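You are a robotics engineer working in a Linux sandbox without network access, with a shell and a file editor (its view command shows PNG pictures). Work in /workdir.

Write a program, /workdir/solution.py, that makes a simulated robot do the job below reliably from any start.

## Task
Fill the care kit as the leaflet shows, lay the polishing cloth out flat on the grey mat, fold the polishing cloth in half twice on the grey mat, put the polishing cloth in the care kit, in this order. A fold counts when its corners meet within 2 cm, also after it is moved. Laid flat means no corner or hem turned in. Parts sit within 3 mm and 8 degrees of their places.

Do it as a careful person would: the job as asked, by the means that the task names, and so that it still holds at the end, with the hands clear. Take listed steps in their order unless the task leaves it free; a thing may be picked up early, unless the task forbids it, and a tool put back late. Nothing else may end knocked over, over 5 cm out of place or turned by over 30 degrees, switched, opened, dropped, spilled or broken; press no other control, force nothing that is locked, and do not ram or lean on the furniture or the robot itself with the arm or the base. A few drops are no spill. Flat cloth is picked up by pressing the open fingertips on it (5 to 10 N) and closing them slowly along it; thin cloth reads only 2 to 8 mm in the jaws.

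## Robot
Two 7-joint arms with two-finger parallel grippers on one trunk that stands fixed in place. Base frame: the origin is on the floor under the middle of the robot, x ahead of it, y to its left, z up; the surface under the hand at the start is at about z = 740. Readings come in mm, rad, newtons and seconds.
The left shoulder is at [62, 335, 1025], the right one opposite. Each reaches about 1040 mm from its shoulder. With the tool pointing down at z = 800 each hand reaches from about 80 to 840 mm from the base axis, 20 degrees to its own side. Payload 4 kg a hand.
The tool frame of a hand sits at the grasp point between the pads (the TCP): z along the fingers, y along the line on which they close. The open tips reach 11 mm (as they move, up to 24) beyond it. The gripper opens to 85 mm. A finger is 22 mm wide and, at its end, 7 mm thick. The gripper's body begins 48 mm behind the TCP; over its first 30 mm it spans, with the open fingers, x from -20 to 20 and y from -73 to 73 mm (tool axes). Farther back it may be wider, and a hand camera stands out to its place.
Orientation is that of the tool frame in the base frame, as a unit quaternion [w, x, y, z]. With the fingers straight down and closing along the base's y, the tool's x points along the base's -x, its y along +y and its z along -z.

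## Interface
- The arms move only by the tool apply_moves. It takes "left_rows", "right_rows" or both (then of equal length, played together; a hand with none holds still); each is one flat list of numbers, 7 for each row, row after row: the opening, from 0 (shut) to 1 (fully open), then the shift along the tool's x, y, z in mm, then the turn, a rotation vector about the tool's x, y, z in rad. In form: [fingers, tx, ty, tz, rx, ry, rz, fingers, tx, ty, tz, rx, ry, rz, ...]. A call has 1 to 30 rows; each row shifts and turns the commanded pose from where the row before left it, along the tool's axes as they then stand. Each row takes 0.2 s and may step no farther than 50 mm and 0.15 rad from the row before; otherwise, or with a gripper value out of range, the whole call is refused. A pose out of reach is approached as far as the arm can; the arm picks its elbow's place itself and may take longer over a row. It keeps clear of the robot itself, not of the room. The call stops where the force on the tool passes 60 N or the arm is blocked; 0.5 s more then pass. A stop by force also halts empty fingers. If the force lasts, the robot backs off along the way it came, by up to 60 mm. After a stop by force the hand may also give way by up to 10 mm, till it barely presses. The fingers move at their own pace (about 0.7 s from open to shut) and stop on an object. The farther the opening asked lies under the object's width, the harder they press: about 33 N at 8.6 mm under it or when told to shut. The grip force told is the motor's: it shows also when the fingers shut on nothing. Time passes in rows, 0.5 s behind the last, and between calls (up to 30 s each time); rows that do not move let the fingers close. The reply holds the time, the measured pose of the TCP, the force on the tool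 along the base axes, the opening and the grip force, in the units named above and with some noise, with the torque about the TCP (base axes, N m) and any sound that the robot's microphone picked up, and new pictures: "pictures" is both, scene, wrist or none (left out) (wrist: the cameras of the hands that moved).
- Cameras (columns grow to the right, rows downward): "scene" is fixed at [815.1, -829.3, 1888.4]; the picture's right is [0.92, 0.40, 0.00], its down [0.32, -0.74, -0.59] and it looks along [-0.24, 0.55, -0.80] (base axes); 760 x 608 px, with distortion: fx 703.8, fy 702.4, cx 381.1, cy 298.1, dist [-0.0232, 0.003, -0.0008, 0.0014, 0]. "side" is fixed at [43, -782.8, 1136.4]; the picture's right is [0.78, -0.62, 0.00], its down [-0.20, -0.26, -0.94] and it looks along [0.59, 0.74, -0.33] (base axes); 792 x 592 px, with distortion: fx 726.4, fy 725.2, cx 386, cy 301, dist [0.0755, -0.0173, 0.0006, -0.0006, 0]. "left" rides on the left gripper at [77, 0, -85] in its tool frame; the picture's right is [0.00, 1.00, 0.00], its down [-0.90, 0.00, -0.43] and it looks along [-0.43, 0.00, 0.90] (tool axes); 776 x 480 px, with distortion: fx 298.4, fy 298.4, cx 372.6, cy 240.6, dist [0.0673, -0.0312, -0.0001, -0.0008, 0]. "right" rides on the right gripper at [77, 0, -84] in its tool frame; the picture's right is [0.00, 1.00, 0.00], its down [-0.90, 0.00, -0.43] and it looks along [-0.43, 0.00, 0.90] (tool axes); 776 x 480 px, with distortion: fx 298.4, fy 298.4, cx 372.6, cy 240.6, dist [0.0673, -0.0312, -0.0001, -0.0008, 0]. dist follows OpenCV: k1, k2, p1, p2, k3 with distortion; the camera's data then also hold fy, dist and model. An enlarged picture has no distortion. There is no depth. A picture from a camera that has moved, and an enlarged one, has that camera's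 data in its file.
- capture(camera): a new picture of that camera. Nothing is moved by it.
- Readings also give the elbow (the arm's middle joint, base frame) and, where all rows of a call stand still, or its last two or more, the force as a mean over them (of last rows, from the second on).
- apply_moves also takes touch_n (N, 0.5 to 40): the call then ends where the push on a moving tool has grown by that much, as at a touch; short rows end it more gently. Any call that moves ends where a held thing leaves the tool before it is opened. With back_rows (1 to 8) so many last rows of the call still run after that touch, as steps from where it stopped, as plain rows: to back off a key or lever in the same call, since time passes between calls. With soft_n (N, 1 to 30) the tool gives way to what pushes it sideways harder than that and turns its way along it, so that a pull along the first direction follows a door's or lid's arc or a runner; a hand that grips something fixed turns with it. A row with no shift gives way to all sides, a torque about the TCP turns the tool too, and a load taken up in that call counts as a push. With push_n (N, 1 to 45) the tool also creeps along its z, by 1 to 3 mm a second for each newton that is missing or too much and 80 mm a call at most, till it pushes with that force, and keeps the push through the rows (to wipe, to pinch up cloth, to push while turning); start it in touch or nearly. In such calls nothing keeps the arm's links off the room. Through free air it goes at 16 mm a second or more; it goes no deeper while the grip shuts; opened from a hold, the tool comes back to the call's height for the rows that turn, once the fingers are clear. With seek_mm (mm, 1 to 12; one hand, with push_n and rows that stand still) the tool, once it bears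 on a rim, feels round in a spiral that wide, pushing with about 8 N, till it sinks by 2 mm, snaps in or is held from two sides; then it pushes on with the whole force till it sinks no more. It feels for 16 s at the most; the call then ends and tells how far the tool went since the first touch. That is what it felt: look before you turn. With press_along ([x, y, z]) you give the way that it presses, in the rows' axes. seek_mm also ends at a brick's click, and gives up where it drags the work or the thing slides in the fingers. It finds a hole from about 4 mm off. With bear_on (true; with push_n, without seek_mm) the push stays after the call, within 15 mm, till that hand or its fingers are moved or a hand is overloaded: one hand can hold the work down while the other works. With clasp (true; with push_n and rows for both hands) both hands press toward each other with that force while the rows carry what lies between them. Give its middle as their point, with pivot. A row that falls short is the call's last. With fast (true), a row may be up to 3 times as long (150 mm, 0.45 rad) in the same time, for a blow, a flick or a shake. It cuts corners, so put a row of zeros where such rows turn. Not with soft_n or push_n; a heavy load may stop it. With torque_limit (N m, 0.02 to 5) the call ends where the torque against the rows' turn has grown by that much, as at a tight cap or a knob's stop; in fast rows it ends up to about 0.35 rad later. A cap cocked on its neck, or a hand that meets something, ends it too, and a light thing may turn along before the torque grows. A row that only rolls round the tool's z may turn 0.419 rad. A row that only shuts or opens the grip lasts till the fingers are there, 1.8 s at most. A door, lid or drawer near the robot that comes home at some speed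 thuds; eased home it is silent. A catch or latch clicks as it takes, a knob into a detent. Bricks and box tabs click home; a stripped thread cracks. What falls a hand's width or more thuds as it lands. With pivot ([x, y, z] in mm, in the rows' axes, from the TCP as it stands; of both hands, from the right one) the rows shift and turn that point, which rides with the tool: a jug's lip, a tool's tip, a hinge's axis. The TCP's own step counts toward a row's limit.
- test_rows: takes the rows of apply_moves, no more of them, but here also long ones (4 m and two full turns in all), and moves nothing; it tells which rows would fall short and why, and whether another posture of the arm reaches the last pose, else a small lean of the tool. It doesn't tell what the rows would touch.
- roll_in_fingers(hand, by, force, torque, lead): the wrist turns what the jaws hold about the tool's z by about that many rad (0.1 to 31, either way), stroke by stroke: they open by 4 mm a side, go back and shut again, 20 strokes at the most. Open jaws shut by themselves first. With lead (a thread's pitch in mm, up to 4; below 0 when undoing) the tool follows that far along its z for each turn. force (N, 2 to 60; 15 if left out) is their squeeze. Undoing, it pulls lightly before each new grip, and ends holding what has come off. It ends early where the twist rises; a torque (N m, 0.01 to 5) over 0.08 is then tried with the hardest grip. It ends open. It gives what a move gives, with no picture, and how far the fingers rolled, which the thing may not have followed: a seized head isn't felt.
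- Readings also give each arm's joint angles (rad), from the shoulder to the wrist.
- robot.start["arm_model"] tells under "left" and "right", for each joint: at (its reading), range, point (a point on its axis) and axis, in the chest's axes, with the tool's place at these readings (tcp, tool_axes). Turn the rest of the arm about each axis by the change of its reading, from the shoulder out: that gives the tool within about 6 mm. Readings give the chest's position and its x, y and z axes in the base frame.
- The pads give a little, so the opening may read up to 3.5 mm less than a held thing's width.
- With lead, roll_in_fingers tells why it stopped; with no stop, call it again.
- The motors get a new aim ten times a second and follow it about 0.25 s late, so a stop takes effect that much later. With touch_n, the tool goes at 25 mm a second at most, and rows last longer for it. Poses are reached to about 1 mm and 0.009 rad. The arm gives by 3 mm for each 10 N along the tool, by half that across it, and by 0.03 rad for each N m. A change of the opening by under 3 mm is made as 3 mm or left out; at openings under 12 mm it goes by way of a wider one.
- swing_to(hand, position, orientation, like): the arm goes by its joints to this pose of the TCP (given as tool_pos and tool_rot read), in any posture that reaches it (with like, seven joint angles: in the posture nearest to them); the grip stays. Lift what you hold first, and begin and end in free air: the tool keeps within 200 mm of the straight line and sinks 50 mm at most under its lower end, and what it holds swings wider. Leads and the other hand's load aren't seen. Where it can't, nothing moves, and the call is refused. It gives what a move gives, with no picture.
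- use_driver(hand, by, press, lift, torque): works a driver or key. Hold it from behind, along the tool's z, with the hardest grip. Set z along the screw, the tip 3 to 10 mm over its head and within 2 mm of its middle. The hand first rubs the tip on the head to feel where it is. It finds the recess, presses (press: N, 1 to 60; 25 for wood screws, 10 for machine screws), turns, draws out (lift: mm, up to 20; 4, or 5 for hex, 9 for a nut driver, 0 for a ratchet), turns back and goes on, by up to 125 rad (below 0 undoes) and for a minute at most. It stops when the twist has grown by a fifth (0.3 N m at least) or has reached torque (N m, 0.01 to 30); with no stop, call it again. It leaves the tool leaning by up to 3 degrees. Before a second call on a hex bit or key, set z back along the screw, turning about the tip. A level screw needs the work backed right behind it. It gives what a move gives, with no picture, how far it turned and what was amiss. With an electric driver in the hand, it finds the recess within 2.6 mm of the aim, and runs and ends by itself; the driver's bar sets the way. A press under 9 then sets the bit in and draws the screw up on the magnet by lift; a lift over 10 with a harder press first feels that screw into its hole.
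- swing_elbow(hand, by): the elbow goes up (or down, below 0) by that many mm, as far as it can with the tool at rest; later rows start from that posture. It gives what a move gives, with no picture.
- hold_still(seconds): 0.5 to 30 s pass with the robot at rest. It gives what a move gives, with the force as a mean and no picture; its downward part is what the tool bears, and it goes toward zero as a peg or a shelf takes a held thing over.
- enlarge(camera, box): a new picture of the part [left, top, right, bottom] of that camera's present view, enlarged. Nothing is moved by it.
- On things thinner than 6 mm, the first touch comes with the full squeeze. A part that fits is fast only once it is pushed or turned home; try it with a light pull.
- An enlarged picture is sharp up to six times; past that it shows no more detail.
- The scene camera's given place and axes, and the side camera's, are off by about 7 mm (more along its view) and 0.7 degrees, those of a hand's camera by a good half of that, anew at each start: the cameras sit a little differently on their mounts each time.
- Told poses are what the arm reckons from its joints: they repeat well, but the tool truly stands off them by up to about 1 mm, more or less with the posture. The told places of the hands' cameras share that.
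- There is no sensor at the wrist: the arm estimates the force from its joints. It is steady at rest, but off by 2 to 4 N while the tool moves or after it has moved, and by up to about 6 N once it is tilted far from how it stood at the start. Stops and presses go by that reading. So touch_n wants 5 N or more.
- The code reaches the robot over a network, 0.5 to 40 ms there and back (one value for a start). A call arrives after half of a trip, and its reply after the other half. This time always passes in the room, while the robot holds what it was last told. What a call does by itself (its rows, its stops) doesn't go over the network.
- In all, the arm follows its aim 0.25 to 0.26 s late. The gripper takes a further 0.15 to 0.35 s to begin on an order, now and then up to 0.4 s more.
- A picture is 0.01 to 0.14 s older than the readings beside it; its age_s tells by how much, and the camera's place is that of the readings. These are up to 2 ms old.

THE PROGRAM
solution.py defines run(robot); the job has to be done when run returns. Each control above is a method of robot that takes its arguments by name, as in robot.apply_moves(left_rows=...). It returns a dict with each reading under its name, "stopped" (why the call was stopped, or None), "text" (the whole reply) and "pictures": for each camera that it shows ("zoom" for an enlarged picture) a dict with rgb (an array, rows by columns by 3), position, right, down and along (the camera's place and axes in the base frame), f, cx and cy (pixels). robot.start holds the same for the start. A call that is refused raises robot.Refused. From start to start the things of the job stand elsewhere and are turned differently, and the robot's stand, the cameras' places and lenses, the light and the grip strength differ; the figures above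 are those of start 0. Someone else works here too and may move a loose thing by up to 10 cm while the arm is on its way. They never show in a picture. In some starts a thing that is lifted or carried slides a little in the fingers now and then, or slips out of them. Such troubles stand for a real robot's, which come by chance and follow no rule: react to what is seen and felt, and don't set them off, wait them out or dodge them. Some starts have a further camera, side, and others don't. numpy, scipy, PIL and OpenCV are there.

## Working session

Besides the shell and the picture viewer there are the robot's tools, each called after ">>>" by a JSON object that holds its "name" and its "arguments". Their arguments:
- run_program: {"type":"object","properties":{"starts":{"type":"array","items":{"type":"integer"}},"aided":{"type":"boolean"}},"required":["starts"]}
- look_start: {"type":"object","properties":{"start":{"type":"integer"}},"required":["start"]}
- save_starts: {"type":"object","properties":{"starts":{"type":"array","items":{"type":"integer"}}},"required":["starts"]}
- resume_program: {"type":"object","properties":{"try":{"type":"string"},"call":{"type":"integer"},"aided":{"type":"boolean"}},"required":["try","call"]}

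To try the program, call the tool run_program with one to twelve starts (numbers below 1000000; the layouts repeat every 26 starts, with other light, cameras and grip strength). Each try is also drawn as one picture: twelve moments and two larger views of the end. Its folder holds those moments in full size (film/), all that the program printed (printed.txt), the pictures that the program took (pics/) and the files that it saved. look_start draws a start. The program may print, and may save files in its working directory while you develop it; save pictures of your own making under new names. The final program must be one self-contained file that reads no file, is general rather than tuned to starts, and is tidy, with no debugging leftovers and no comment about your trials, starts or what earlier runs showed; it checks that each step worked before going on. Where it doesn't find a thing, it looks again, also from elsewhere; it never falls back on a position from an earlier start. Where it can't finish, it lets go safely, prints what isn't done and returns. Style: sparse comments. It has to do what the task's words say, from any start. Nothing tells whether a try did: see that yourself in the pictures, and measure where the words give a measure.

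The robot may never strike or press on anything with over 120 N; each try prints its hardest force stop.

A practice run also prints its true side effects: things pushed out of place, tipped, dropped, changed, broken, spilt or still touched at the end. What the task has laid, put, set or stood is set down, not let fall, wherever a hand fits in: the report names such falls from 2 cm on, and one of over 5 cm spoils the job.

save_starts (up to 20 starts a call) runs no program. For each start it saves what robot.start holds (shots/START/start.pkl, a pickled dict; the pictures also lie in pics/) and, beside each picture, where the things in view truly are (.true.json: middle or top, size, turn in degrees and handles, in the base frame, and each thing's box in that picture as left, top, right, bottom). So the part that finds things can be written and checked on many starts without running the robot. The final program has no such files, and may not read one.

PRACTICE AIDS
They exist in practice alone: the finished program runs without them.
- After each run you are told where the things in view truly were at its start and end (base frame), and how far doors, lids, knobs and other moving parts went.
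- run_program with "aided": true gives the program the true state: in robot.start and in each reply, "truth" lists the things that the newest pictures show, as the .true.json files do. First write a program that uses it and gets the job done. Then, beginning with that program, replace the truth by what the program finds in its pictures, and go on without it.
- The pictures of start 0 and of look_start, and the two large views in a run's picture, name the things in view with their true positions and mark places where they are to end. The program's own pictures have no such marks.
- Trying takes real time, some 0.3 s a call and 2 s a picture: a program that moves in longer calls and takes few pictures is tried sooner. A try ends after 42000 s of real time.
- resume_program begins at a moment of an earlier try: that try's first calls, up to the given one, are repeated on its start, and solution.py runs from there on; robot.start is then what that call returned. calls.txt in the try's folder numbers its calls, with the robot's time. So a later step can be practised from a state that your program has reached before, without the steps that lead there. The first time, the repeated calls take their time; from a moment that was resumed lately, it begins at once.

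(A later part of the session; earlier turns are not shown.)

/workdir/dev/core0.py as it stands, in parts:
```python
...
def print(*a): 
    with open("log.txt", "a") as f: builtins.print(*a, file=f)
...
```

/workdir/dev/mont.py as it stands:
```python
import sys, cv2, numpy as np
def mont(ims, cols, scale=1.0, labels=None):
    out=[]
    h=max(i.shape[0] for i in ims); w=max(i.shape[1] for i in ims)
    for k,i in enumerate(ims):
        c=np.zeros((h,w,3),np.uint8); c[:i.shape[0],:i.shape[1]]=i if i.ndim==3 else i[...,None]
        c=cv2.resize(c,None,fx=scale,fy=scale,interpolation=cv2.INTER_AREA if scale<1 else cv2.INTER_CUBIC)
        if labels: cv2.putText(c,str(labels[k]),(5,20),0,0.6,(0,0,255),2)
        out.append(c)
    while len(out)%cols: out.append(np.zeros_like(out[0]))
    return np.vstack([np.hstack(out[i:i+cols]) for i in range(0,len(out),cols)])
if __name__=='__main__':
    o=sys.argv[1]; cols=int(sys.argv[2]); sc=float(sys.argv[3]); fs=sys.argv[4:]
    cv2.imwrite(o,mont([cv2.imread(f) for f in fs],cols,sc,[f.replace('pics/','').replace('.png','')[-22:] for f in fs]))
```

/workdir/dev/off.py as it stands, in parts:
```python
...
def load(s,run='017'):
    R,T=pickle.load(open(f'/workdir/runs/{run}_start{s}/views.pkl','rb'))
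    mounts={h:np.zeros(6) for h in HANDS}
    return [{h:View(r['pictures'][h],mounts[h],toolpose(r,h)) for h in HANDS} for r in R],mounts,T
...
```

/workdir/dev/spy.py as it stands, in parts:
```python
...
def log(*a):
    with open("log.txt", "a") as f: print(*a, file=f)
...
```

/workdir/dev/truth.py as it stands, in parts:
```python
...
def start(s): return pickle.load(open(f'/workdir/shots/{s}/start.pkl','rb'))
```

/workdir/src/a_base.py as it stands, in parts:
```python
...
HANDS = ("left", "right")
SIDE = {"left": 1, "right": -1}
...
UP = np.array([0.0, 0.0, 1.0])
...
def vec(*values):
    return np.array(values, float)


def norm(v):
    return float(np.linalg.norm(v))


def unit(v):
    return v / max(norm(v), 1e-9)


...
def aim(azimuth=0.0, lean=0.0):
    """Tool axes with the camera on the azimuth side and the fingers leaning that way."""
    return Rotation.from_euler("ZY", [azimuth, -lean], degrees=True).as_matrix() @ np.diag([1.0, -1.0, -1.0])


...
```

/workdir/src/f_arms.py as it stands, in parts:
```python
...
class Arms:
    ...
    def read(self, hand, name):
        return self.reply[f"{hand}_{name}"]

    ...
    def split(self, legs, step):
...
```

```bash
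cd /workdir; cat > dev/rel.py <<'E'
# corner offsets per stage:  python dev/rel.py 023
import sys,glob,re,numpy as np
for d in sorted(glob.glob(f'/workdir/runs/{sys.argv[1]}_*'),key=lambda s:int(s.split('start')[1])):
    out=[];stage=''
    for l in open(d+'/log.txt'):
        m=re.match(r'\[\d+\] t=\S+ (\w+)$',l.strip())
        if m: stage=m[1]; continue
        if 'TROUBLE' in l: out.append(l.strip()[:70])
        m=re.search(r'see A=.*T (\[\[.*\]\])',l)
        if m and stage in('fold_once','fold_twice','stow','square_up'):
            C=np.array(eval(m[1])); D=np.linalg.norm(C[:,None]-C[None],axis=2)
            if D.max()<200:
                R=C-C.mean(0); out.append(f"{stage[-5:]} {D.max():.0f} "+' '.join(f"{x:+.0f},{y:+.0f}" for x,y in R))
            elif stage=='fold_once':
                out.append("once "+' '.join(f"{x:+d},{y:+d}" for x,y in (C[1]-C[0],C[2]-C[3])))
    print(d.split('start')[1],' | '.join(out))
E
python dev/rel.py 019; python dev/rel.py 020; python dev/rel.py 023
```

```text
0 
1 
2 
3 
4 TROUBLE Slipped('the left hand lost its hold')
6 
7 TROUBLE Blocked('a pose is out of reach')
11 
14 TROUBLE Blocked('stopped in row 9 (left hand): the arm was blocked (ar
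15 TROUBLE Blocked('a pose is out of reach')
19 
22 
104 TROUBLE Trouble('the cloth would not lie flat')
105 once +8,-13 +8,+3 | TROUBLE Trouble('the cloth would not lie flat')
106 once +8,-13 +9,+5 | twice 79 +8,+36 -13,-40 -12,-26 +18,+32 | stow 171 +30,+80 -21,-83 -20,-66 +10,+68 | TROUBLE Trouble('the cloth would not lie flat')
107 once +2,-8 +8,+2 | TROUBLE Trouble('the cloth would not lie flat')
108 once +3,-5 +5,+5 | twice 42 +9,-5 -10,-20 -5,+5 +5,+19 | stow 27 +11,-5 +3,-11 -13,+1 -0,+16 | TROUBLE Trouble('the cloth would not lie flat')
111 once +0,+2 +3,+7 | TROUBLE Trouble('the cloth would not lie flat')
112 TROUBLE Trouble('the cloth would not lie flat')
115 once -4,+2 +4,+7 | TROUBLE Trouble('the cloth would not lie flat')
118 once -2,-4 +1,+2 | twice 25 +6,-7 -4,-12 -7,+6 +4,+12 | stow 28 +9,-12 -1,-11 -10,+7 +2,+15 | TROUBLE Trouble('the cloth would not lie flat')
119 once +1,+0 +5,+3 | TROUBLE Trouble('the cloth would not lie flat')
120 once -5,-6 +0,-5 | twice 125 -27,+58 -4,-65 -0,-36 +32,+42 | TROUBLE Trouble('the cloth would not lie flat')
123 TROUBLE Trouble('the cloth would not lie flat')
130 once +2,-8 +7,+12 | twice 33 +18,+11 -10,-7 -4,+0 -4,-5
131 TROUBLE Blocked('stopped in row 10 (left hand): the arm was blocked (a
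132 once -3,-1 +1,+10 | twice 20 +7,-3 -9,-10 +0,+8 +2,+4 | stow 31 +10,-9 +11,-8 -15,+9 -7,+8
133 TROUBLE Blocked('stopped in row 1 (left hand): the arm was blocked (ar
134 once +2,+0 +2,+5 | twice 136 -34,+67 +20,-45 +7,-63 +6,+42 | TROUBLE Slipped('the folded cloth was missed')
135 once -2,+0 -1,+1 | twice 17 +10,-2 -7,-4 -6,+4 +4,+4 | stow 175 -23,-34 +89,+91 -38,-30 -28,-26
136 once -3,+0 +2,+7 | twice 35 +10,-12 -19,+8 +4,+4 +6,-1 | stow 33 -4,-11 +20,+6 -13,+5 -4,+1
138 TROUBLE Trouble('the cloth would not lie flat')
141 once +5,-5 +5,+11 | twice 34 +18,+10 -2,-4 -12,-5 -2,-0
145 once -5,-1 -1,+2 | twice 22 +7,+4 -1,+2 -12,-7 +6,+0
149 once -5,+1 +1,+4 | twice 27 +12,+6 +0,+2 -12,-6 +0,-2 | TROUBLE Blocked('a pose is out of reach')
152 once -6,+1 -1,-1 | twice 26 +7,-12 -16,-0 +1,+6 +7,+7 | stow 45 +3,-15 +20,-10 -19,+12 -3,+13
```

```bash
cd /workdir; for s in 131 133 136 149; do echo == $s; cut -c1-330 runs/023_start$s/log.txt | grep -v "^cal" | tail -n 14; done; grep -h "^cal" runs/023_*/log.txt | cut -c1-50
```

```text
== 131
[4] t=16.7 flatten
  [5] see A=0.422 L=[346, 58, 302, 142] tips=[120, 84, 87, 94, 85] T [[600, 24], [531, -37], [783, -134], [853, 94]] open=0.44 top=772 max=348
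[5] t=19.8 spread
   pinch 38 l=2.5/43 r=2.2/11
  [15] see A=0.843 L=[275, 289, 286, 247] tips=[83, 108, 121, 99, 95] T [[572, 126], [574, -167], [862, -133], [848, 118]] open=0.88 top=764 max=395
[15] t=61.8 tug
  [17] see A=0.935 L=[287, 290, 295, 292] tips=[85, 103, 92, 93] T [[575, 123], [576, -171], [873, -157], [862, 136]] open=0.97 top=748 max=420
[17] t=69.3 tug
  [19] see A=0.946 L=[288, 297, 297, 291] tips=[90, 102, 94, 90] T [[572, 127], [575, -174], [873, -157], [861, 135]] open=0.98 top=748 max=421
[19] t=75.8 fold_once
    <20> left hand out of reach, approached as far as the arm can: row 10 (row 10: the arm would meet the other arm; short by 23.0 mm and 0.0 rad) right hand out of reach, approached as far as the arm can: row 10 (row 10: the arm would meet the other arm; short by 23.0 mm and 0.0 rad) stops so far: 1 stopped in row 10 (left hand
TROUBLE Blocked('stopped in row 10 (left hand): the arm was blocked (arm near the other arm); the commanded pose is now the measured one')
[20] t=81.4 trouble | l p=[850.7, 30.8, 859.3] F=[0.5, -0.4, -1.5] w=36.4 gf=0.0 | r p=[590.7, -68.2, 859.3] F=[0.8, 1.7, -1.0] w=35.6 gf=0.0
    <21> stops so far: 1
== 133
[15] t=52.1 tug
  [17] see A=0.921 L=[292, 290, 270, 295] tips=[86, 96, 86, 100] T [[567, 135], [601, -156], [871, -146], [859, 151]] open=0.95 top=760 max=414
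[17] t=59.7 tug
  [19] see A=0.923 L=[294, 290, 272, 295] tips=[87, 100, 86, 98] T [[576, 143], [598, -151], [871, -146], [869, 151]] open=0.95 top=759 max=413
[19] t=67.4 tug
  [21] see A=0.933 L=[293, 291, 280, 297] tips=[87, 98, 83, 98] T [[587, 147], [598, -147], [880, -147], [879, 150]] open=0.96 top=758 max=415
[21] t=75.1 tug
  [23] see A=0.938 L=[294, 291, 286, 295] tips=[86, 99, 82, 98] T [[596, 148], [599, -146], [887, -147], [888, 150]] open=0.97 top=758 max=414
[23] t=82.7 fold_once
    <24> left hand out of reach, approached as far as the arm can: row 10 (row 10: the arm would meet the other arm; short by 21.0 mm and 0.0 rad) right hand out of reach, approached as far as the arm can: row 10 (row 10: the arm would meet the other arm; short by 29.0 mm and 0.0 rad)
    <25> left hand out of reach, approached as far as the arm can: row 1 (row 1: the arm would meet the other arm; short by 11.0 mm and 0.0 rad) right hand out of reach, approached as far as the arm can: row 1 (row 1: the arm would meet the other arm; short by 13.0 mm and 0.0 rad) stops so far: 1 stopped in row 1 (left hand): th
TROUBLE Blocked('stopped in row 1 (left hand): the arm was blocked (arm near the other arm); the commanded pose is now the measured one')
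[25] t=87.0 trouble | l p=[872.1, 18.4, 840.5] F=[2.7, -0.2, -2.0] w=29.9 gf=0.0 | r p=[609.9, -19.9, 844.3] F=[-2.7, -0.6, -0.7] w=30.4 gf=0.1
    <26> stops so far: 1
== 136
    <18> left hand out of reach, approached as far as the arm can: row 10 (row 10: the arm would meet the other arm; short by 21.0 mm and 0.0 rad)
   pinch 36 l=6.8/21 r=1.9/8
  [24] see A=0.482 L=[302, 145, 299, 140] tips=[89, 105, 90, 93] T [[464, -108], [461, -108], [743, -5], [741, -12]] open=0.51 top=752 max=300
[24] t=84.5 fold_twice
   pinch 42 l=2.7/5 r=27.4/0
    tent l=2.7/5 r=27.4/0 ten 1.2 [[468, -84, 741], [470, -85, 742], [721, 6, 744], [725, 2, 741]]
   overhang [121, 124] true far up/low [119, 122] near up/low [120, 127]
    hang l=2.7/4 r=2.7/40 ten 2.9 [[603, -64, 757], [569, -67, 770], [626, -51, 774], [619, -52, 767]]
  [33] see A=0.250 L=[149, 145, 150, 154] tips=[100, 91, 93, 102] T [[684, -89], [655, -69], [678, -73], [680, -78]] open=0.27 top=754 max=35
[33] t=122.3 stow
   pinch 58 l=4.6/9 r=7.6/20
    plough l=4.6/9 r=7.6/20 ten -0.3 [[644, -82, 746], [647, -67, 740], [646, -71, 760], [645, -74, 747]]
    hang l=3.4/5 r=6.1/15 ten 0.8 [[591, -82, 889], [593, -67, 880], [594, -71, 905], [593, -73, 895]]
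  [42] see A=0.252 L=[141, 158, 140, 153] tips=[115, 92, 106, 92] T [[503, -413], [527, -396], [494, -397], [503, -401]] open=0.26 top=764 max=33
== 149
    tent l=2.4/5 r=33.5/0 ten 0.3 [[513, -63, 741], [509, -60, 741], [773, 31, 748], [776, 29, 741]]
   overhang [127, 134] true far up/low [122, 124] near up/low [134, 135]
    hang l=2.4/5 r=7.2/20 ten 2.9 [[650, -45, 748], [630, -53, 763], [680, -39, 775], [675, -43, 759]]
  [34] see A=0.262 L=[132, 148, 159, 142] tips=[92, 121, 124, 115, 126] T [[698, -71], [686, -75], [674, -83], [686, -79]] open=0.28 top=760 max=27
[34] t=151.0 stow
    <35> right hand out of reach, approached as far as the arm can: row 9 (row 9: joint 7 at its end (1 is at the shoulder); short by 14.0 mm and 0.105 rad)
    <36> right hand out of reach, approached as far as the arm can: row 1 (row 1: joint 7 at its end (1 is at the shoulder); short by 14.0 mm and 0.105 rad)
    <37> right hand out of reach, approached as far as the arm can: row 1 (row 1: joint 7 at its end (1 is at the shoulder); short by 15.0 mm and 0.122 rad)
    <38> right hand out of reach, approached as far as the arm can: row 1 (row 1: joint 7 at its end (1 is at the shoulder); short by 15.0 mm and 0.122 rad)
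    <39> right hand out of reach, approached as far as the arm can: row 1 (row 1: joint 7 at its end (1 is at the shoulder); short by 15.0 mm and 0.122 rad)
    <40> right hand out of reach, approached as far as the arm can: row 1 (row 1: joint 7 at its end (1 is at the shoulder); short by 15.0 mm and 0.122 rad)
    <41> right hand out of reach, approached as far as the arm can: row 1 (row 1: joint 7 at its end (1 is at the shoulder); short by 15.0 mm and 0.122 rad)
TROUBLE Blocked('a pose is out of reach')
[41] t=159.9 trouble | l p=[661.2, 105.4, 896.7] F=[1.1, -0.1, -0.3] w=60.4 gf=0.2 | r p=[638.5, -73.3, 914.0] F=[-0.8, -1.8, 1.6] w=60.4 gf=0.0
cal [616, -60, 0] [615.0, -60.0, 740.0] {'left': a
cal [716, -12, 0] [715.0, -10.0, 740.0] {'left': a
cal [666, -11, 0] [665.0, -10.0, 740.0] {'left': a
cal [716, -11, 0] [715.0, -10.0, 740.0] {'left': a
cal [616, 41, 0] [615.0, 40.0, 740.0] {'left': arr
cal [615, 40, 0] [615.0, 40.0, 740.0] {'left': arr
cal [617, -10, 0] [615.0, -10.0, 740.0] {'left': a
cal [665, 41, 0] [665.0, 40.0, 740.0] {'left': arr
cal [664, 40, 0] [665.0, 40.0, 740.0] {'left': arr
cal [566, -11, 0] [565.0, -10.0, 740.0] {'left': a
cal [665, 90, 0] [665.0, 90.0, 740.0] {'left': arr
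cal [665, -12, 0] [665.0, -10.0, 740.0] {'left': a
```

```bash
cd /workdir; ls runs/023_start131 runs/023_start131/film runs/023_start131/pics; cat runs/023_start131/calls.txt | tail -5 | cut -c1-300; cat dev/truth.py; python - <<'E'
import pickle
s=pickle.load(open('/workdir/shots/0/start.pkl','rb'))
print(s['arm_model'])
print([k for k in s])
E
```

```text
runs/023_start131:
calls.txt
film
film.png
log.txt
pics
printed.txt
r000.pkl
r002.pkl
r003.pkl
r004.pkl
r005.pkl
r015.pkl
r017.pkl
r019.pkl
r021.pkl
solution.py

runs/023_start131/film:
00_0s.png
01_6s.png
02_13s.png
03_20s.png
04_45s.png
05_50s.png
06_62s.png
07_67s.png
08_74s.png
09_81s.png
10_82s.png
11_82s.png

runs/023_start131/pics:
000_left.json
000_left.png
000_right.json
000_right.png
000_scene.json
000_scene.png
000_side.json
000_side.png
003_left.json
003_left.png
003_right.json
003_right.png
004_left.json
004_left.png
004_right.json
004_right.png
006_left.json
006_left.png
006_right.json
006_right.png
007_left.json
007_left.png
007_right.json
007_right.png
021_left.json
021_left.png
021_right.json
021_right.png
025_left.json
025_left.png
025_right.json
025_right.png
028_left.json
028_left.png
028_right.json
028_right.png
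031_left.json
031_left.png
031_right.json
031_right.png
031_scene.json
031_scene.png
17 69.3 s apply_moves
18 73.9 s apply_moves
19 75.8 s apply_moves
20 81.4 s apply_moves
21 82.1 s apply_moves
import json,pickle,numpy as np
def truth(s):
    T={}
    for c in ['scene','left','right','side']:
        try: L=json.load(open(f'/workdir/shots/{s}/pics/000_{c}.true.json'))['things']
        except FileNotFoundError: continue
        for t in L: T.setdefault(t['name']+('_top' if 'top' in t else ''),t)
    return T
def start(s): return pickle.load(open(f'/workdir/shots/{s}/start.pkl','rb'))
{'left': {'at': [0.42987, 0.59114, 0.76603, 1.4008, -0.4105, 1.31249, -2.78694], 'range': [[-3.05433, 3.05433], [-2.19911, 2.19911], [-3.05433, 3.05433], [0.03491, 2.53073], [-3.05433, 3.05433], [-2.04204, 2.04204], [-3.05433, 3.05433]], 'point': [[60.0, 330.0, -128.4], [62.2, 334.9, 0.0], [171.5, 291.8, 174.7], [279.5, 237.2, 346.9], [469.8, 301.5, 291.2], [565.9, 337.0, 264.2], [566.0, 336.9, 96.7]], 'axis': [[0.0, 0.0, -1.0], [0.4168, 0.909, 0.0], [0.5065, -0.2323, 0.8303], [-0.2228, 0.8951, 0.3863], [0.9066, 0.3359, -0.2553], [-0.3473, 0.9378, 0.0005], [-0.0001, 0.0005, -1.0]], 'slides': [False, False, False, False, False, False, False], 'tcp': [566.0, 337.0, -45.3], 'tool_axes': [[-1.0, 0.0, 0.0001], [0.0, 1.0, 0.0005], [-0.0001, 0.0005, -1.0]]}, 'right': {'at': [-0.16301, 0.56357, -0.79692, 1.44758, 0.40631, 1.29992, 2.47907], 'range': [[-3.05433, 3.05433], [-2.19911, 2.19911], [-3.05433, 3.05433], [0.03491, 2.53073], [-3.05433, 3.05433], [-2.04204, 2.04204], [-3.05433, 3.05433]], 'point': [[60.0, -330.0, -128.4], [59.1, -335.3, 0.0], [169.0, -359.8, 177.8], [276.8, -373.1, 358.1], [431.8, -244.1, 305.0], [512.1, -181.0, 276.7], [512.0, -180.6, 109.3]], 'axis': [[0.0, 0.0, 1.0], [0.1623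, 0.9867, 0.0], [-0.5271, 0.0867, -0.8453], [-0.4831, 0.7878, 0.3821], [-0.7586, -0.5945, 0.2666], [-0.6166, 0.7873, 0.0012], [0.0, -0.0015, 1.0]], 'slides': [False, False, False, False, False, False, False], 'tcp': [512.0, -180.4, -32.8], 'tool_axes': [[-1.0, -0.0019, 0.0], [-0.0019, 1.0, 0.0015], [0.0, 0.0015, -1.0]]}}
['stopped', 'text', 't', 'left_tool_pos', 'left_tool_rot', 'left_contact_force', 'left_torque', 'left_grip_width', 'left_finger_force', 'left_joint angles', 'left_elbow', 'right_tool_pos', 'right_tool_rot', 'right_contact_force', 'right_torque', 'right_grip_width', 'right_finger_force', 'right_joint angles', 'right_elbow', 'chest position', 'chest axes', 'pictures', 'arm_model']
```

View /workdir/runs/023_start131/film/11_82s.png

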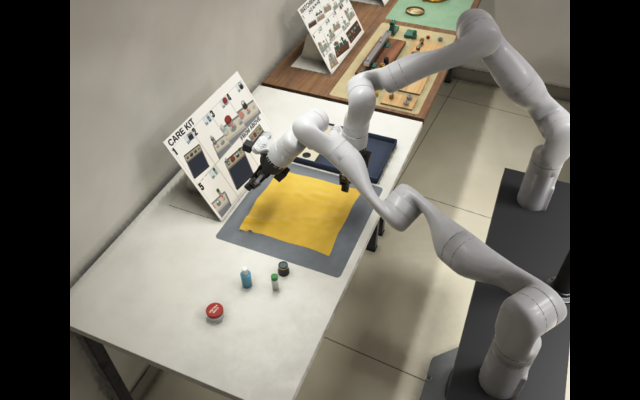

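```bash
cd /workdir; python - <<'E'
import pickle,glob,numpy as np
for run in ['023_start149','023_start136','023_start131']:
    print(run)
    for f in sorted(glob.glob(f'runs/{run}/r0*.pkl')):
        r,T=pickle.load(open(f,'rb'))
        print(f[-7:-4],np.round(r['left_tool_pos']),np.round(r['left_joint angles'],1),np.round(r['right_tool_pos']),np.round(r['right_joint angles'],1))
E
```

```text
023_start149
000 [499. 380. 994.] [ 0.5  0.4  0.9  1.6 -0.4  1.3 -2.7] [ 376.  -19. 1080.] [ 0.8  0.3 -0.   1.4  0.   1.5  2.4]
002 [ 480.  230. 1080.] [ 0.4 -0.1  0.   2.   0.3  0.7 -0.5] [ 480. -230. 1080.] [ 1.  -0.1  0.6  2.   0.4  0.8 -0.6]
003 [554. 220. 970.] [ 0.6  0.5  0.2  1.5  0.4  1.1 -1.7] [ 638. -193.  889.] [ 0.8  0.9  0.7  1.3 -0.1  1.  -1.3]
004 [555. 341. 970.] [-1.   0.7 -1.2  1.6  0.3  0.9  0.9] [ 638. -254.  890.] [-0.4  0.8 -0.6  1.5  0.1  0.7  1. ]
005 [ 545.  201. 1000.] [ 0.1  0.3 -0.3  1.8  0.4  0.7 -0.6] [ 544.  -20. 1000.] [ 1.2  0.5  0.8  1.6 -0.2  0.8 -0.5]
015 [ 546.  200. 1000.] [ 0.1  0.3 -0.3  1.8  0.4  0.7 -0.6] [ 545.  -20. 1001.] [ 1.2  0.5  0.7  1.5 -0.1  0.8 -0.5]
017 [ 545.  200. 1000.] [ 0.1  0.3 -0.3  1.8  0.4  0.7 -0.6] [ 545.  -19. 1001.] [ 1.2  0.5  0.8  1.5 -0.2  0.8 -0.5]
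019 [ 546.  200. 1000.] [ 0.1  0.3 -0.3  1.8  0.4  0.7 -0.6] [ 545.  -19. 1001.] [ 1.2  0.5  0.7  1.5 -0.1  0.8 -0.5]
025 [ 546.  201. 1000.] [-0.4  0.4 -1.   1.8  0.8  0.9 -1. ] [ 546.  -19. 1001.] [ 1.2  0.5  0.8  1.5 -0.2  0.8 -0.5]
029 [618.  77. 820.] [-0.3  1.2 -1.2  1.5  1.   0.8  0.3] [650. -29. 771.] [ 0.2  1.1 -0.1  1.  -0.3  1.1  1.7]
034 [ 546.  200. 1000.] [-0.5  0.9 -1.7  1.8  1.3  1.4 -1.3] [ 545.  -19. 1000.] [ 0.6  0.5 -0.2  1.5 -2.7 -0.9  2.1]
042 [661. 105. 897.] [-0.3  1.4 -1.8  1.1  1.3  1.5  0.4] [638. -73. 914.] [-0.2  1.5 -2.   1.3 -1.6 -1.6  3.1]
023_start136
000 [364. 694. 978.] [-1.   0.5 -0.1  1.5  0.1  1.2 -2.3] [ 450.  -96. 1070.] [ 0.3  0.4 -0.4  1.3  0.1  1.4  2.5]
002 [ 480.  229. 1079.] [-1.3 -0.4 -1.3  1.9 -0.5  0.8  0.2] [ 480. -230. 1080.] [ 0.6 -0.1  0.2  2.   0.3  0.7 -0.6]
003 [510. 128. 969.] [-1.8 -1.1 -1.5  1.5 -0.7  1.4 -0.9] [ 596. -290.  890.] [ 0.6  0.7  0.4  1.6  0.2  0.8 -1.4]
004 [510. 248. 969.] [-2.7 -0.4 -2.3  1.9 -0.8  1.1  1.8] [ 596. -350.  890.] [-0.8  0.9 -1.   1.6  0.4  0.8  0.9]
005 [ 496.  100. 1000.] [-1.6 -0.8 -1.5  1.8 -0.9  1.1  0.3] [ 496. -120. 1000.] [ 0.6  0.2 -0.   1.9  0.4  0.7 -0.8]
015 [ 497.  100. 1000.] [-1.6 -0.8 -1.5  1.8 -0.9  1.1  0.3] [ 496. -120. 1000.] [ 0.6  0.2  0.   1.8  0.4  0.7 -0.8]
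017 [ 497.  100. 1000.] [-1.6 -0.8 -1.5  1.8 -0.9  1.1  0.3] [ 497. -120. 1000.] [ 0.6  0.2  0.   1.8  0.4  0.7 -0.8]
024 [ 496.   99. 1001.] [-1.6 -0.6 -1.7  1.8 -0.7  0.9  0.1] [ 496. -121. 1001.] [ 0.6  0.2  0.   1.9  0.3  0.7 -0.8]
028 [569.  60. 814.] [-2.5 -0.8 -2.5  1.7 -1.2  0.9  1.9] [601. -47. 772.] [-0.1  1.1 -0.8  1.2  0.4  0.9  1.3]
033 [ 497.  100. 1001.] [-1.7 -1.1 -1.2  1.8 -1.2  1.5  0.5] [ 497. -120. 1000.] [ 1.6  0.6  1.6  1.9 -0.7  0.9  0.2]
036 [652.  62. 768.] [-2.6 -1.4 -2.   1.  -1.6  1.6  2. ] [644. -74. 768.] [ 0.5  1.1  0.6  1.2 -1.   1.1  1.8]
042 [ 506.  419. 1002.] [-2.4 -0.7 -1.4  1.9 -1.1  1.3  1.2] [ 493. -333.  941.] [ 0.3  0.2  0.4  2.2 -0.2  0.4  0.2]
043 [ 506.  419. 1002.] [-2.4 -0.7 -1.4  1.9 -1.1  1.3  1.2] [ 418. -443.  831.] [-1.2  0.6 -0.7  2.2 -0.4  0.3  1.7]
023_start131
000 [370. 686. 998.] [-0.9  0.4 -0.1  1.5  0.1  1.2 -2.3] [ 426. -172. 1074.] [-0.2  0.3 -0.8  1.5  0.2  1.4  2.5]
002 [ 479.  230. 1080.] [-1.3 -0.3 -1.3  1.9 -0.4  0.8  0.2] [ 480. -230. 1080.] [ 0.2 -0.  -0.2  2.   0.3  0.7 -0.5]
003 [610. 131. 969.] [-2.1 -1.1 -1.7  1.1 -0.7  1.4 -1. ] [ 700. -297.  890.] [ 0.3  0.8  0.1  1.2  0.4  1.  -1.5]
004 [610. 252. 970.] [-2.8 -0.6 -2.4  1.5 -0.9  1.2  1.7] [ 700. -358.  891.] [-0.7  1.1 -1.   1.2  0.5  1.   0.9]
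005 [ 595.   98. 1000.] [-1.9 -0.9 -1.6  1.5 -1.   1.1  0.3] [ 595. -122. 1000.] [ 0.6  0.4  0.1  1.6  0.2  0.8 -0.6]
015 [ 596.   98. 1001.] [-1.9 -0.9 -1.6  1.5 -1.   1.1  0.3] [ 596. -122. 1001.] [ 0.6  0.4  0.1  1.6  0.2  0.8 -0.6]
017 [ 597.   97. 1000.] [-1.9 -0.9 -1.6  1.5 -1.   1.1  0.3] [ 596. -122. 1000.] [ 0.6  0.4  0.2  1.6  0.2  0.8 -0.6]
019 [ 596.   97. 1001.] [-1.9 -0.9 -1.6  1.5 -1.   1.1  0.3] [ 597. -121. 1000.] [ 0.6  0.4  0.2  1.6  0.2  0.8 -0.6]
021 [852.  32. 862.] [-2.5 -1.7 -0.6  0.8 -2.3  1.4 -0.2] [592. -70. 862.] [ 0.5  0.8  0.   1.3 -0.   1.  -0.4]
```

```bash
cd /workdir; python - <<'E'
import pickle,glob,numpy as np
from scipy.spatial.transform import Rotation as R
def sw(r,h):
    S=np.array([62,335 if h=='left' else -335,1025.]); q=r[h+'_tool_rot']; A=R.from_quat([*q[1:],q[0]]).as_matrix()
    W=np.array(r[h+'_tool_pos'])-309.5*A[:,2]; E=np.array(r[h+'_elbow']); a=(W-S)/np.linalg.norm(W-S)
    up=np.array([0,0,1.])-a*a[2]; up/=np.linalg.norm(up); l=np.cross(up,a)
    return int(np.degrees(np.arctan2((E-S)@l*(1 if h=='left' else -1),(E-S)@up)))
for d in sorted(glob.glob('runs/023_*')):
    L=[pickle.load(open(f,'rb'))[0] for f in sorted(glob.glob(f'{d}/r0*.pkl'))]
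    print(d[-3:],'L',[sw(r,'left') for r in L],'R',[sw(r,'right') for r in L])
E
```

```text
130 L [0, -6, 23, 60, 25, 25, 26, 26, -56, -33, -15, 28, -6, -6] R [35, -1, 1, 56, 6, 6, 6, 6, 4, 47, -32, -21, -1, 23]
131 L [4, -31, -72, -28, -62, -62, -63, -62, -145] R [16, -1, -3, 49, -2, -3, -3, -3, -1]
132 L [50, -3, 17, 56, 14, 14, 14, 14, 32, 68, 73, 114, 96, 96] R [10, 1, -16, 38, -4, -4, -4, -4, -6, 25, -50, -32, -5, 25]
133 L [37, -2, 7, 48, 9, 8, 9, 10, 9, 11, 12] R [13, 0, -12, 41, -5, -4, -5, -4, -5, -4, -3]
134 L [26, -1, 8, 53, 10, 10, 10, 10, 10, 17, 56, 61, 112] R [4, 2, -19, 35, -4, -4, -4, -4, -5, -6, 36, -52, -29]
135 L [-13, -1, 4, 45, 8, 7, 7, 8, 15, 53, 52, 107, 99, 99] R [15, 0, -10, 42, 0, -2, -1, -1, -3, 40, -49, -29, -7, 26]
136 L [4, -32, -74, -21, -63, -62, -62, -45, -28, -89, -65, -59, -59] R [10, 1, -14, 40, 0, 0, 0, 0, 40, -45, -27, -4, 24]
138 L [46, -3, 14, 58, 14, 12, 12, 12, 12, 13, 13] R [10, 0, -14, 39, -6, -6, -6, -6, -6, -7, -7]
141 L [-18, 0, 0, 44, 6, 5, 6, 6, 16, 53, -28, -4, -23, -23] R [8, 1, -19, 35, -10, -10, -9, -10, -13, 26, -60, -39, -8, 25]
145 L [33, -2, 13, 52, 11, 11, 11, 11, 11, 18, 55, 60, 113, 96, 96] R [16, -1, -1, 55, 7, 7, 7, 7, 7, 5, 51, -35, -12, 0, 27]
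149 L [-23, 0, -3, 42, 6, 6, 5, 6, 24, 62, 65, 98] R [1, 3, -31, 25, -22, -21, -22, -22, -24, 8, 5, 108]
152 L [44, -2, 12, 55, 13, 11, 10, 11, 11, 11, -43, -22, -20, 19, -11, -11] R [26, 0, -6, 48, 1, 0, 0, 1, 1, 1, 0, 39, -43, -23, -5, 25]
```

```bash
cd /workdir; cut -c1-260 runs/021_start118/log.txt; cut -c1-260 runs/022_start118/log.txt; grep -h -A3 "fold_twice" runs/023_*/log.txt | grep -E "overhang" ; grep -h "overhang" runs/020_*/log.txt; ls runs/022_start118/pics
```

```text
cal [564.5, 90.5, 0] [565.0, 90.0, 740.0] {'left': array([-0.2,  0.9, -2.1, -2.3, -0.1,  0.5]), 'right': array([-1.6,  0.6,  5.9,  1.1, -1.9, -1.7])}
  [1] see A=0.490 L=[299, 145, 299, 146] tips=[92, 103, 93, 91] T [[413, -88], [411, -92], [692, 12], [691, 10]] open=0.51 top=751 max=300
   pinch 44 l=4.9/4 r=70.8/0
50 T [[415, -61], [414, -59], [661, 33], [663, 30]] open=0.41 top=811 max=264
80 T [[427, -42], [430, -41], [639, 33], [641, 30]] open=0.33 top=841 max=226
105 T [[446, -24], [461, -23], [618, 32], [620, 30]] open=0.24 top=866 max=182
125 T [[463, -13], [480, -12], [610, 30], [610, 28]] open=0.17 top=886 max=153
145 T [[483, 3], [500, 6], [585, 18], [586, 26]] open=0.12 top=906 max=106
cal [564.5, 90.5, 0] [565.0, 90.0, 740.0] {'left': array([-0.2,  0.9, -2.1, -2.3, -0.1,  0.5]), 'right': array([-1.6,  0.6,  5.9,  1.1, -1.9, -1.7])}
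  [1] see A=0.490 L=[299, 145, 299, 146] tips=[92, 103, 92, 91] T [[413, -88], [411, -92], [692, 12], [691, 10]] open=0.51 top=751 max=300
   pinch 40 l=4.9/7 r=52.8/0
  tent T [[410, -52], [409, -52], [665, 41], [667, 38]] open=0.43 top=811 max=273
  shut l=2.0/35 r=3.2/6 far up/low [109, 112] near up/low [128, 128] T [[422, -53], [423, -54], [648, 21], [651, 20]] open=0.38 top=811 max=240
  hang l=2.0/34 r=3.2/6 3.9 [[537.0, -38.0, 758.0], [538.0, -40.0, 763.0], [574.0, -35.0, 786.0], [547.0, -39.0, 773.0]]
  [13] see A=0.256 L=[134, 149, 155, 143] tips=[88, 114, 101, 120, 126] T [[681, -74], [671, -79], [656, -82], [664, -78]] open=0.28 top=760 max=26
[13] t=133.6 stow
   pinch 60 l=4.1/13 r=7.2/16
  [21] see A=0.254 L=[121, 161, 157, 141] tips=[90, 122, 124, 127, 103, 101] T [[590, -260], [572, -256], [573, -291], [586, -273]] open=0.26 top=772 max=35
   overhang [123, 135] true far up/low [121, 122] near up/low [121, 136]
   overhang [130, 126] true far up/low [127, 129] near up/low [121, 127]
   overhang [131, 139] true far up/low [123, 131] near up/low [132, 140]
   overhang [131, 129] true far up/low [119, 130] near up/low [121, 130]
   overhang [121, 124] true far up/low [119, 122] near up/low [120, 127]
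   overhang [126, 139] true far up/low [124, 122] near up/low [131, 141]
   overhang [130, 134] true far up/low [123, 131] near up/low [132, 130]
   overhang [127, 134] true far up/low [122, 124] near up/low [134, 135]
   overhang [128, 129] true far up/low [121, 129] near up/low [127, 130]
   overhang [137, 144] true far up/low [120, 135] near up/low [123, 145]
   overhang [135, 144] true far up/low [119, 134] near up/low [120, 146]
   overhang [135, 142] true far up/low [119, 134] near up/low [119, 148]
   overhang [137, 140] true far up/low [127, 136] near up/low [128, 142]
   overhang [136, 131] true far up/low [123, 134] near up/low [126, 132]
   overhang [146, 141] true far up/low [127, 142] near up/low [126, 143]
   overhang [142, 141] true far up/low [124, 140] near up/low [122, 142]
   overhang [141, 146] true far up/low [127, 140] near up/low [119, 147]
   overhang [141, 146] true far up/low [126, 139] near up/low [120, 147]
040_left.json
040_left.png
040_right.json
040_right.png
041_left.json
041_left.png
041_right.json
041_right.png
046_left.json
046_left.png
046_right.json
046_right.png
047_side.json
047_side.png
048_zoom.json
048_zoom.png
049_right.json
049_right.png
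051_left.json
051_left.png
051_right.json
051_right.png
052_zoom.json
052_zoom.png
057_left.json
057_left.png
057_right.json
057_right.png
068_right.json
068_right.png
069_zoom.json
069_zoom.png
```

```bash
cd /workdir; cat > dev/ik.py <<'E'
exec(''.join(open(f'/workdir/src/{f}').read() for f in ('a_base.py','b_view.py','c_site.py','f_arms.py')))
import pickle
M=pickle.load(open('/workdir/shots/0/start.pkl','rb'))['arm_model']
def fk(h,q):
    m=M[h]; R=np.eye(3); t=np.zeros(3); pts=[]
    for a,p,ax,qq in zip(m['at'],m['point'],m['axis'],q):
        p=np.array(p); pts.append(R@p+t); r=Rotation.from_rotvec(unit(np.array(ax))*(qq-a)).as_matrix(); t=t+R@(p-r@p); R=R@r
    z=vec(0,0,1024.8); return R@m['tcp']+t+z, R@np.array(m['tool_axes']).T, np.array(pts)+z
def swivel(h,q):
    P=fk(h,q)[2]; S,E,W=P[1],P[3],P[5]; a=unit(W-S); up=unit(UP-a*a[2]); return math.degrees(math.atan2((E-S)@np.cross(up,a)*SIDE[h],(E-S)@up))
def ik(h,place,axes,like):
    def res(q):
        p,A,_=fk(h,q); return np.concatenate([p-place,300*Rotation.from_matrix(A.T@axes).as_rotvec(),0.5*(q-like)])
    return least_squares(res,like).x
if __name__=='__main__':
    np.set_printoptions(precision=1,suppress=True)
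    like=vec(-0.3,0.45,-0.8,1.8,0.6,0.9,-0.9)
    for h in HANDS:
        for p,l in [((500,SIDE[h]*230,1070),32)]+[((mx-120,my+SIDE[h]*110,1000),25) for mx in (565,715) for my in (-60,90)]:
            q=ik(h,vec(*p),aim(0,l),like); print(h,p,q,int(swivel(h,q)))
E
python dev/ik.py
```

```text
left (500, 230, 1070) [-0.4  0.  -0.8  1.9  0.3  0.7 -0.5] 1
left (445, 50, 1000) [ 0.2  0.4 -0.8  1.8  0.8  1.  -1.4] 18
left (445, 200, 1000) [-0.4  0.1 -0.9  2.1  0.5  0.7 -0.8] 5
left (595, 50, 1000) [ 0.2  0.6 -0.7  1.4  0.8  1.  -1.1] 24
left (595, 200, 1000) [-0.2  0.5 -0.8  1.7  0.7  0.8 -0.8] 22
right (500, -230, 1070) [-0.4  0.  -0.8  1.9  0.3  0.7 -0.5] 1
right (445, -170, 1000) [-0.3  0.2 -0.9  2.   0.6  0.7 -1. ] 8
right (445, -20, 1000) [ 0.3  0.4 -0.8  1.7  0.8  1.  -1.4] 20
right (595, -170, 1000) [-0.1  0.5 -0.8  1.6  0.7  0.9 -0.9] 22
right (595, -20, 1000) [ 0.3  0.6 -0.7  1.4  0.8  1.1 -1.1] 25
```

```bash
cd /workdir; cut -c1-200 runs/023_start138/log.txt | tail -14; python dev/top.py a.png 4 023_start138:5,15,17,23
```

```text
  [5] see A=0.419 L=[343, 55, 302, 143] tips=[85, 118, 81, 86, 92] T [[513, 56], [465, -18], [734, -42], [734, 198]] open=0.44 top=767 max=345
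[5] t=19.0 spread
   pinch 38 l=6.4/19 r=2.0/30
  [16] see A=0.921 L=[292, 284, 273, 268] tips=[108, 96, 120, 98] T [[522, 190], [548, -96], [816, -88], [795, 167]] open=0.95 top=755 max=405
[16] t=43.9 tug
  [18] see A=0.924 L=[292, 285, 283, 269] tips=[95, 92, 120, 98] T [[532, 200], [539, -90], [825, -84], [803, 173]] open=0.96 top=751 max=408
[18] t=51.4 tug
  [20] see A=0.926 L=[293, 284, 291, 268] tips=[89, 91, 117, 98] T [[541, 209], [538, -81], [832, -79], [812, 178]] open=0.97 top=750 max=409
[20] t=58.9 tug
  [22] see A=0.934 L=[290, 284, 297, 267] tips=[87, 106, 123, 97] T [[552, 209], [546, -81], [845, -71], [819, 186]] open=0.97 top=749 max=405
[22] t=66.7 tug
  [24] see A=0.939 L=[294, 284, 296, 269] tips=[87, 99, 123, 98] T [[559, 216], [560, -72], [857, -59], [829, 200]] open=0.97 top=749 max=405
TROUBLE Trouble('the cloth would not lie flat')
[24] t=74.6 trouble | l p=[545.2, 150.6, 999.3] F=[1.3, -0.8, -2.8] w=84.8 gf=0.1 | r p=[546.4, -70.2, 1000.5] F=[-0.8, 0.8, 0.9] w=85.2 gf=0.0
```

View /workdir/view/a.png

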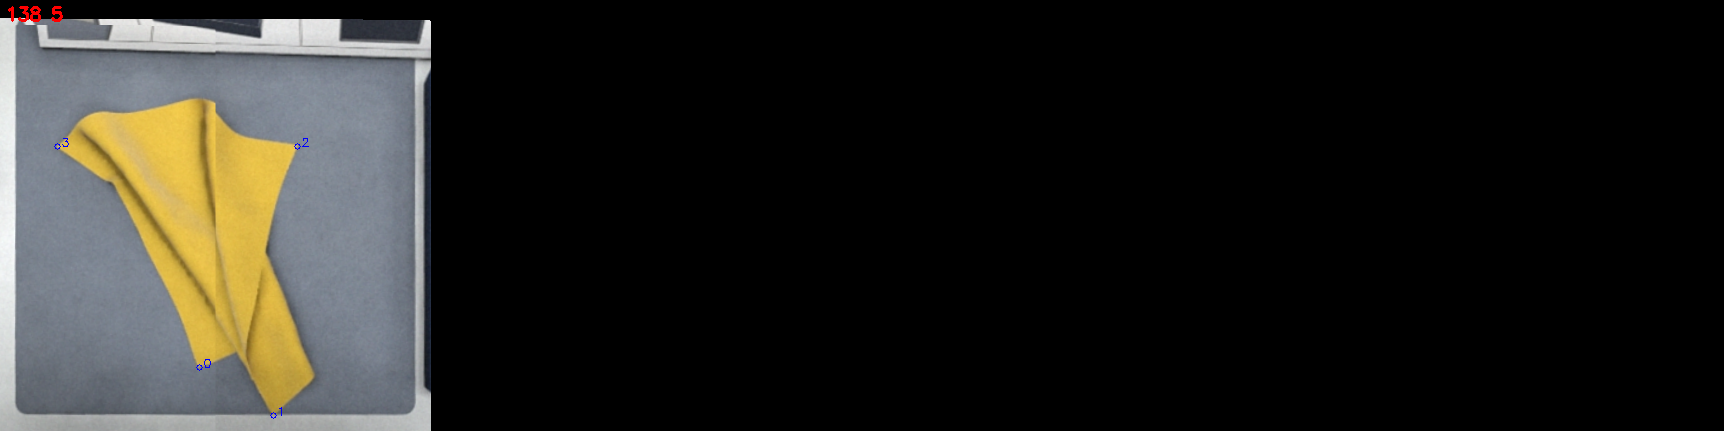

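```bash
cd /workdir; python dev/top.py a.png 3 023_start138:16,18,24
```

```text
(no output)
```

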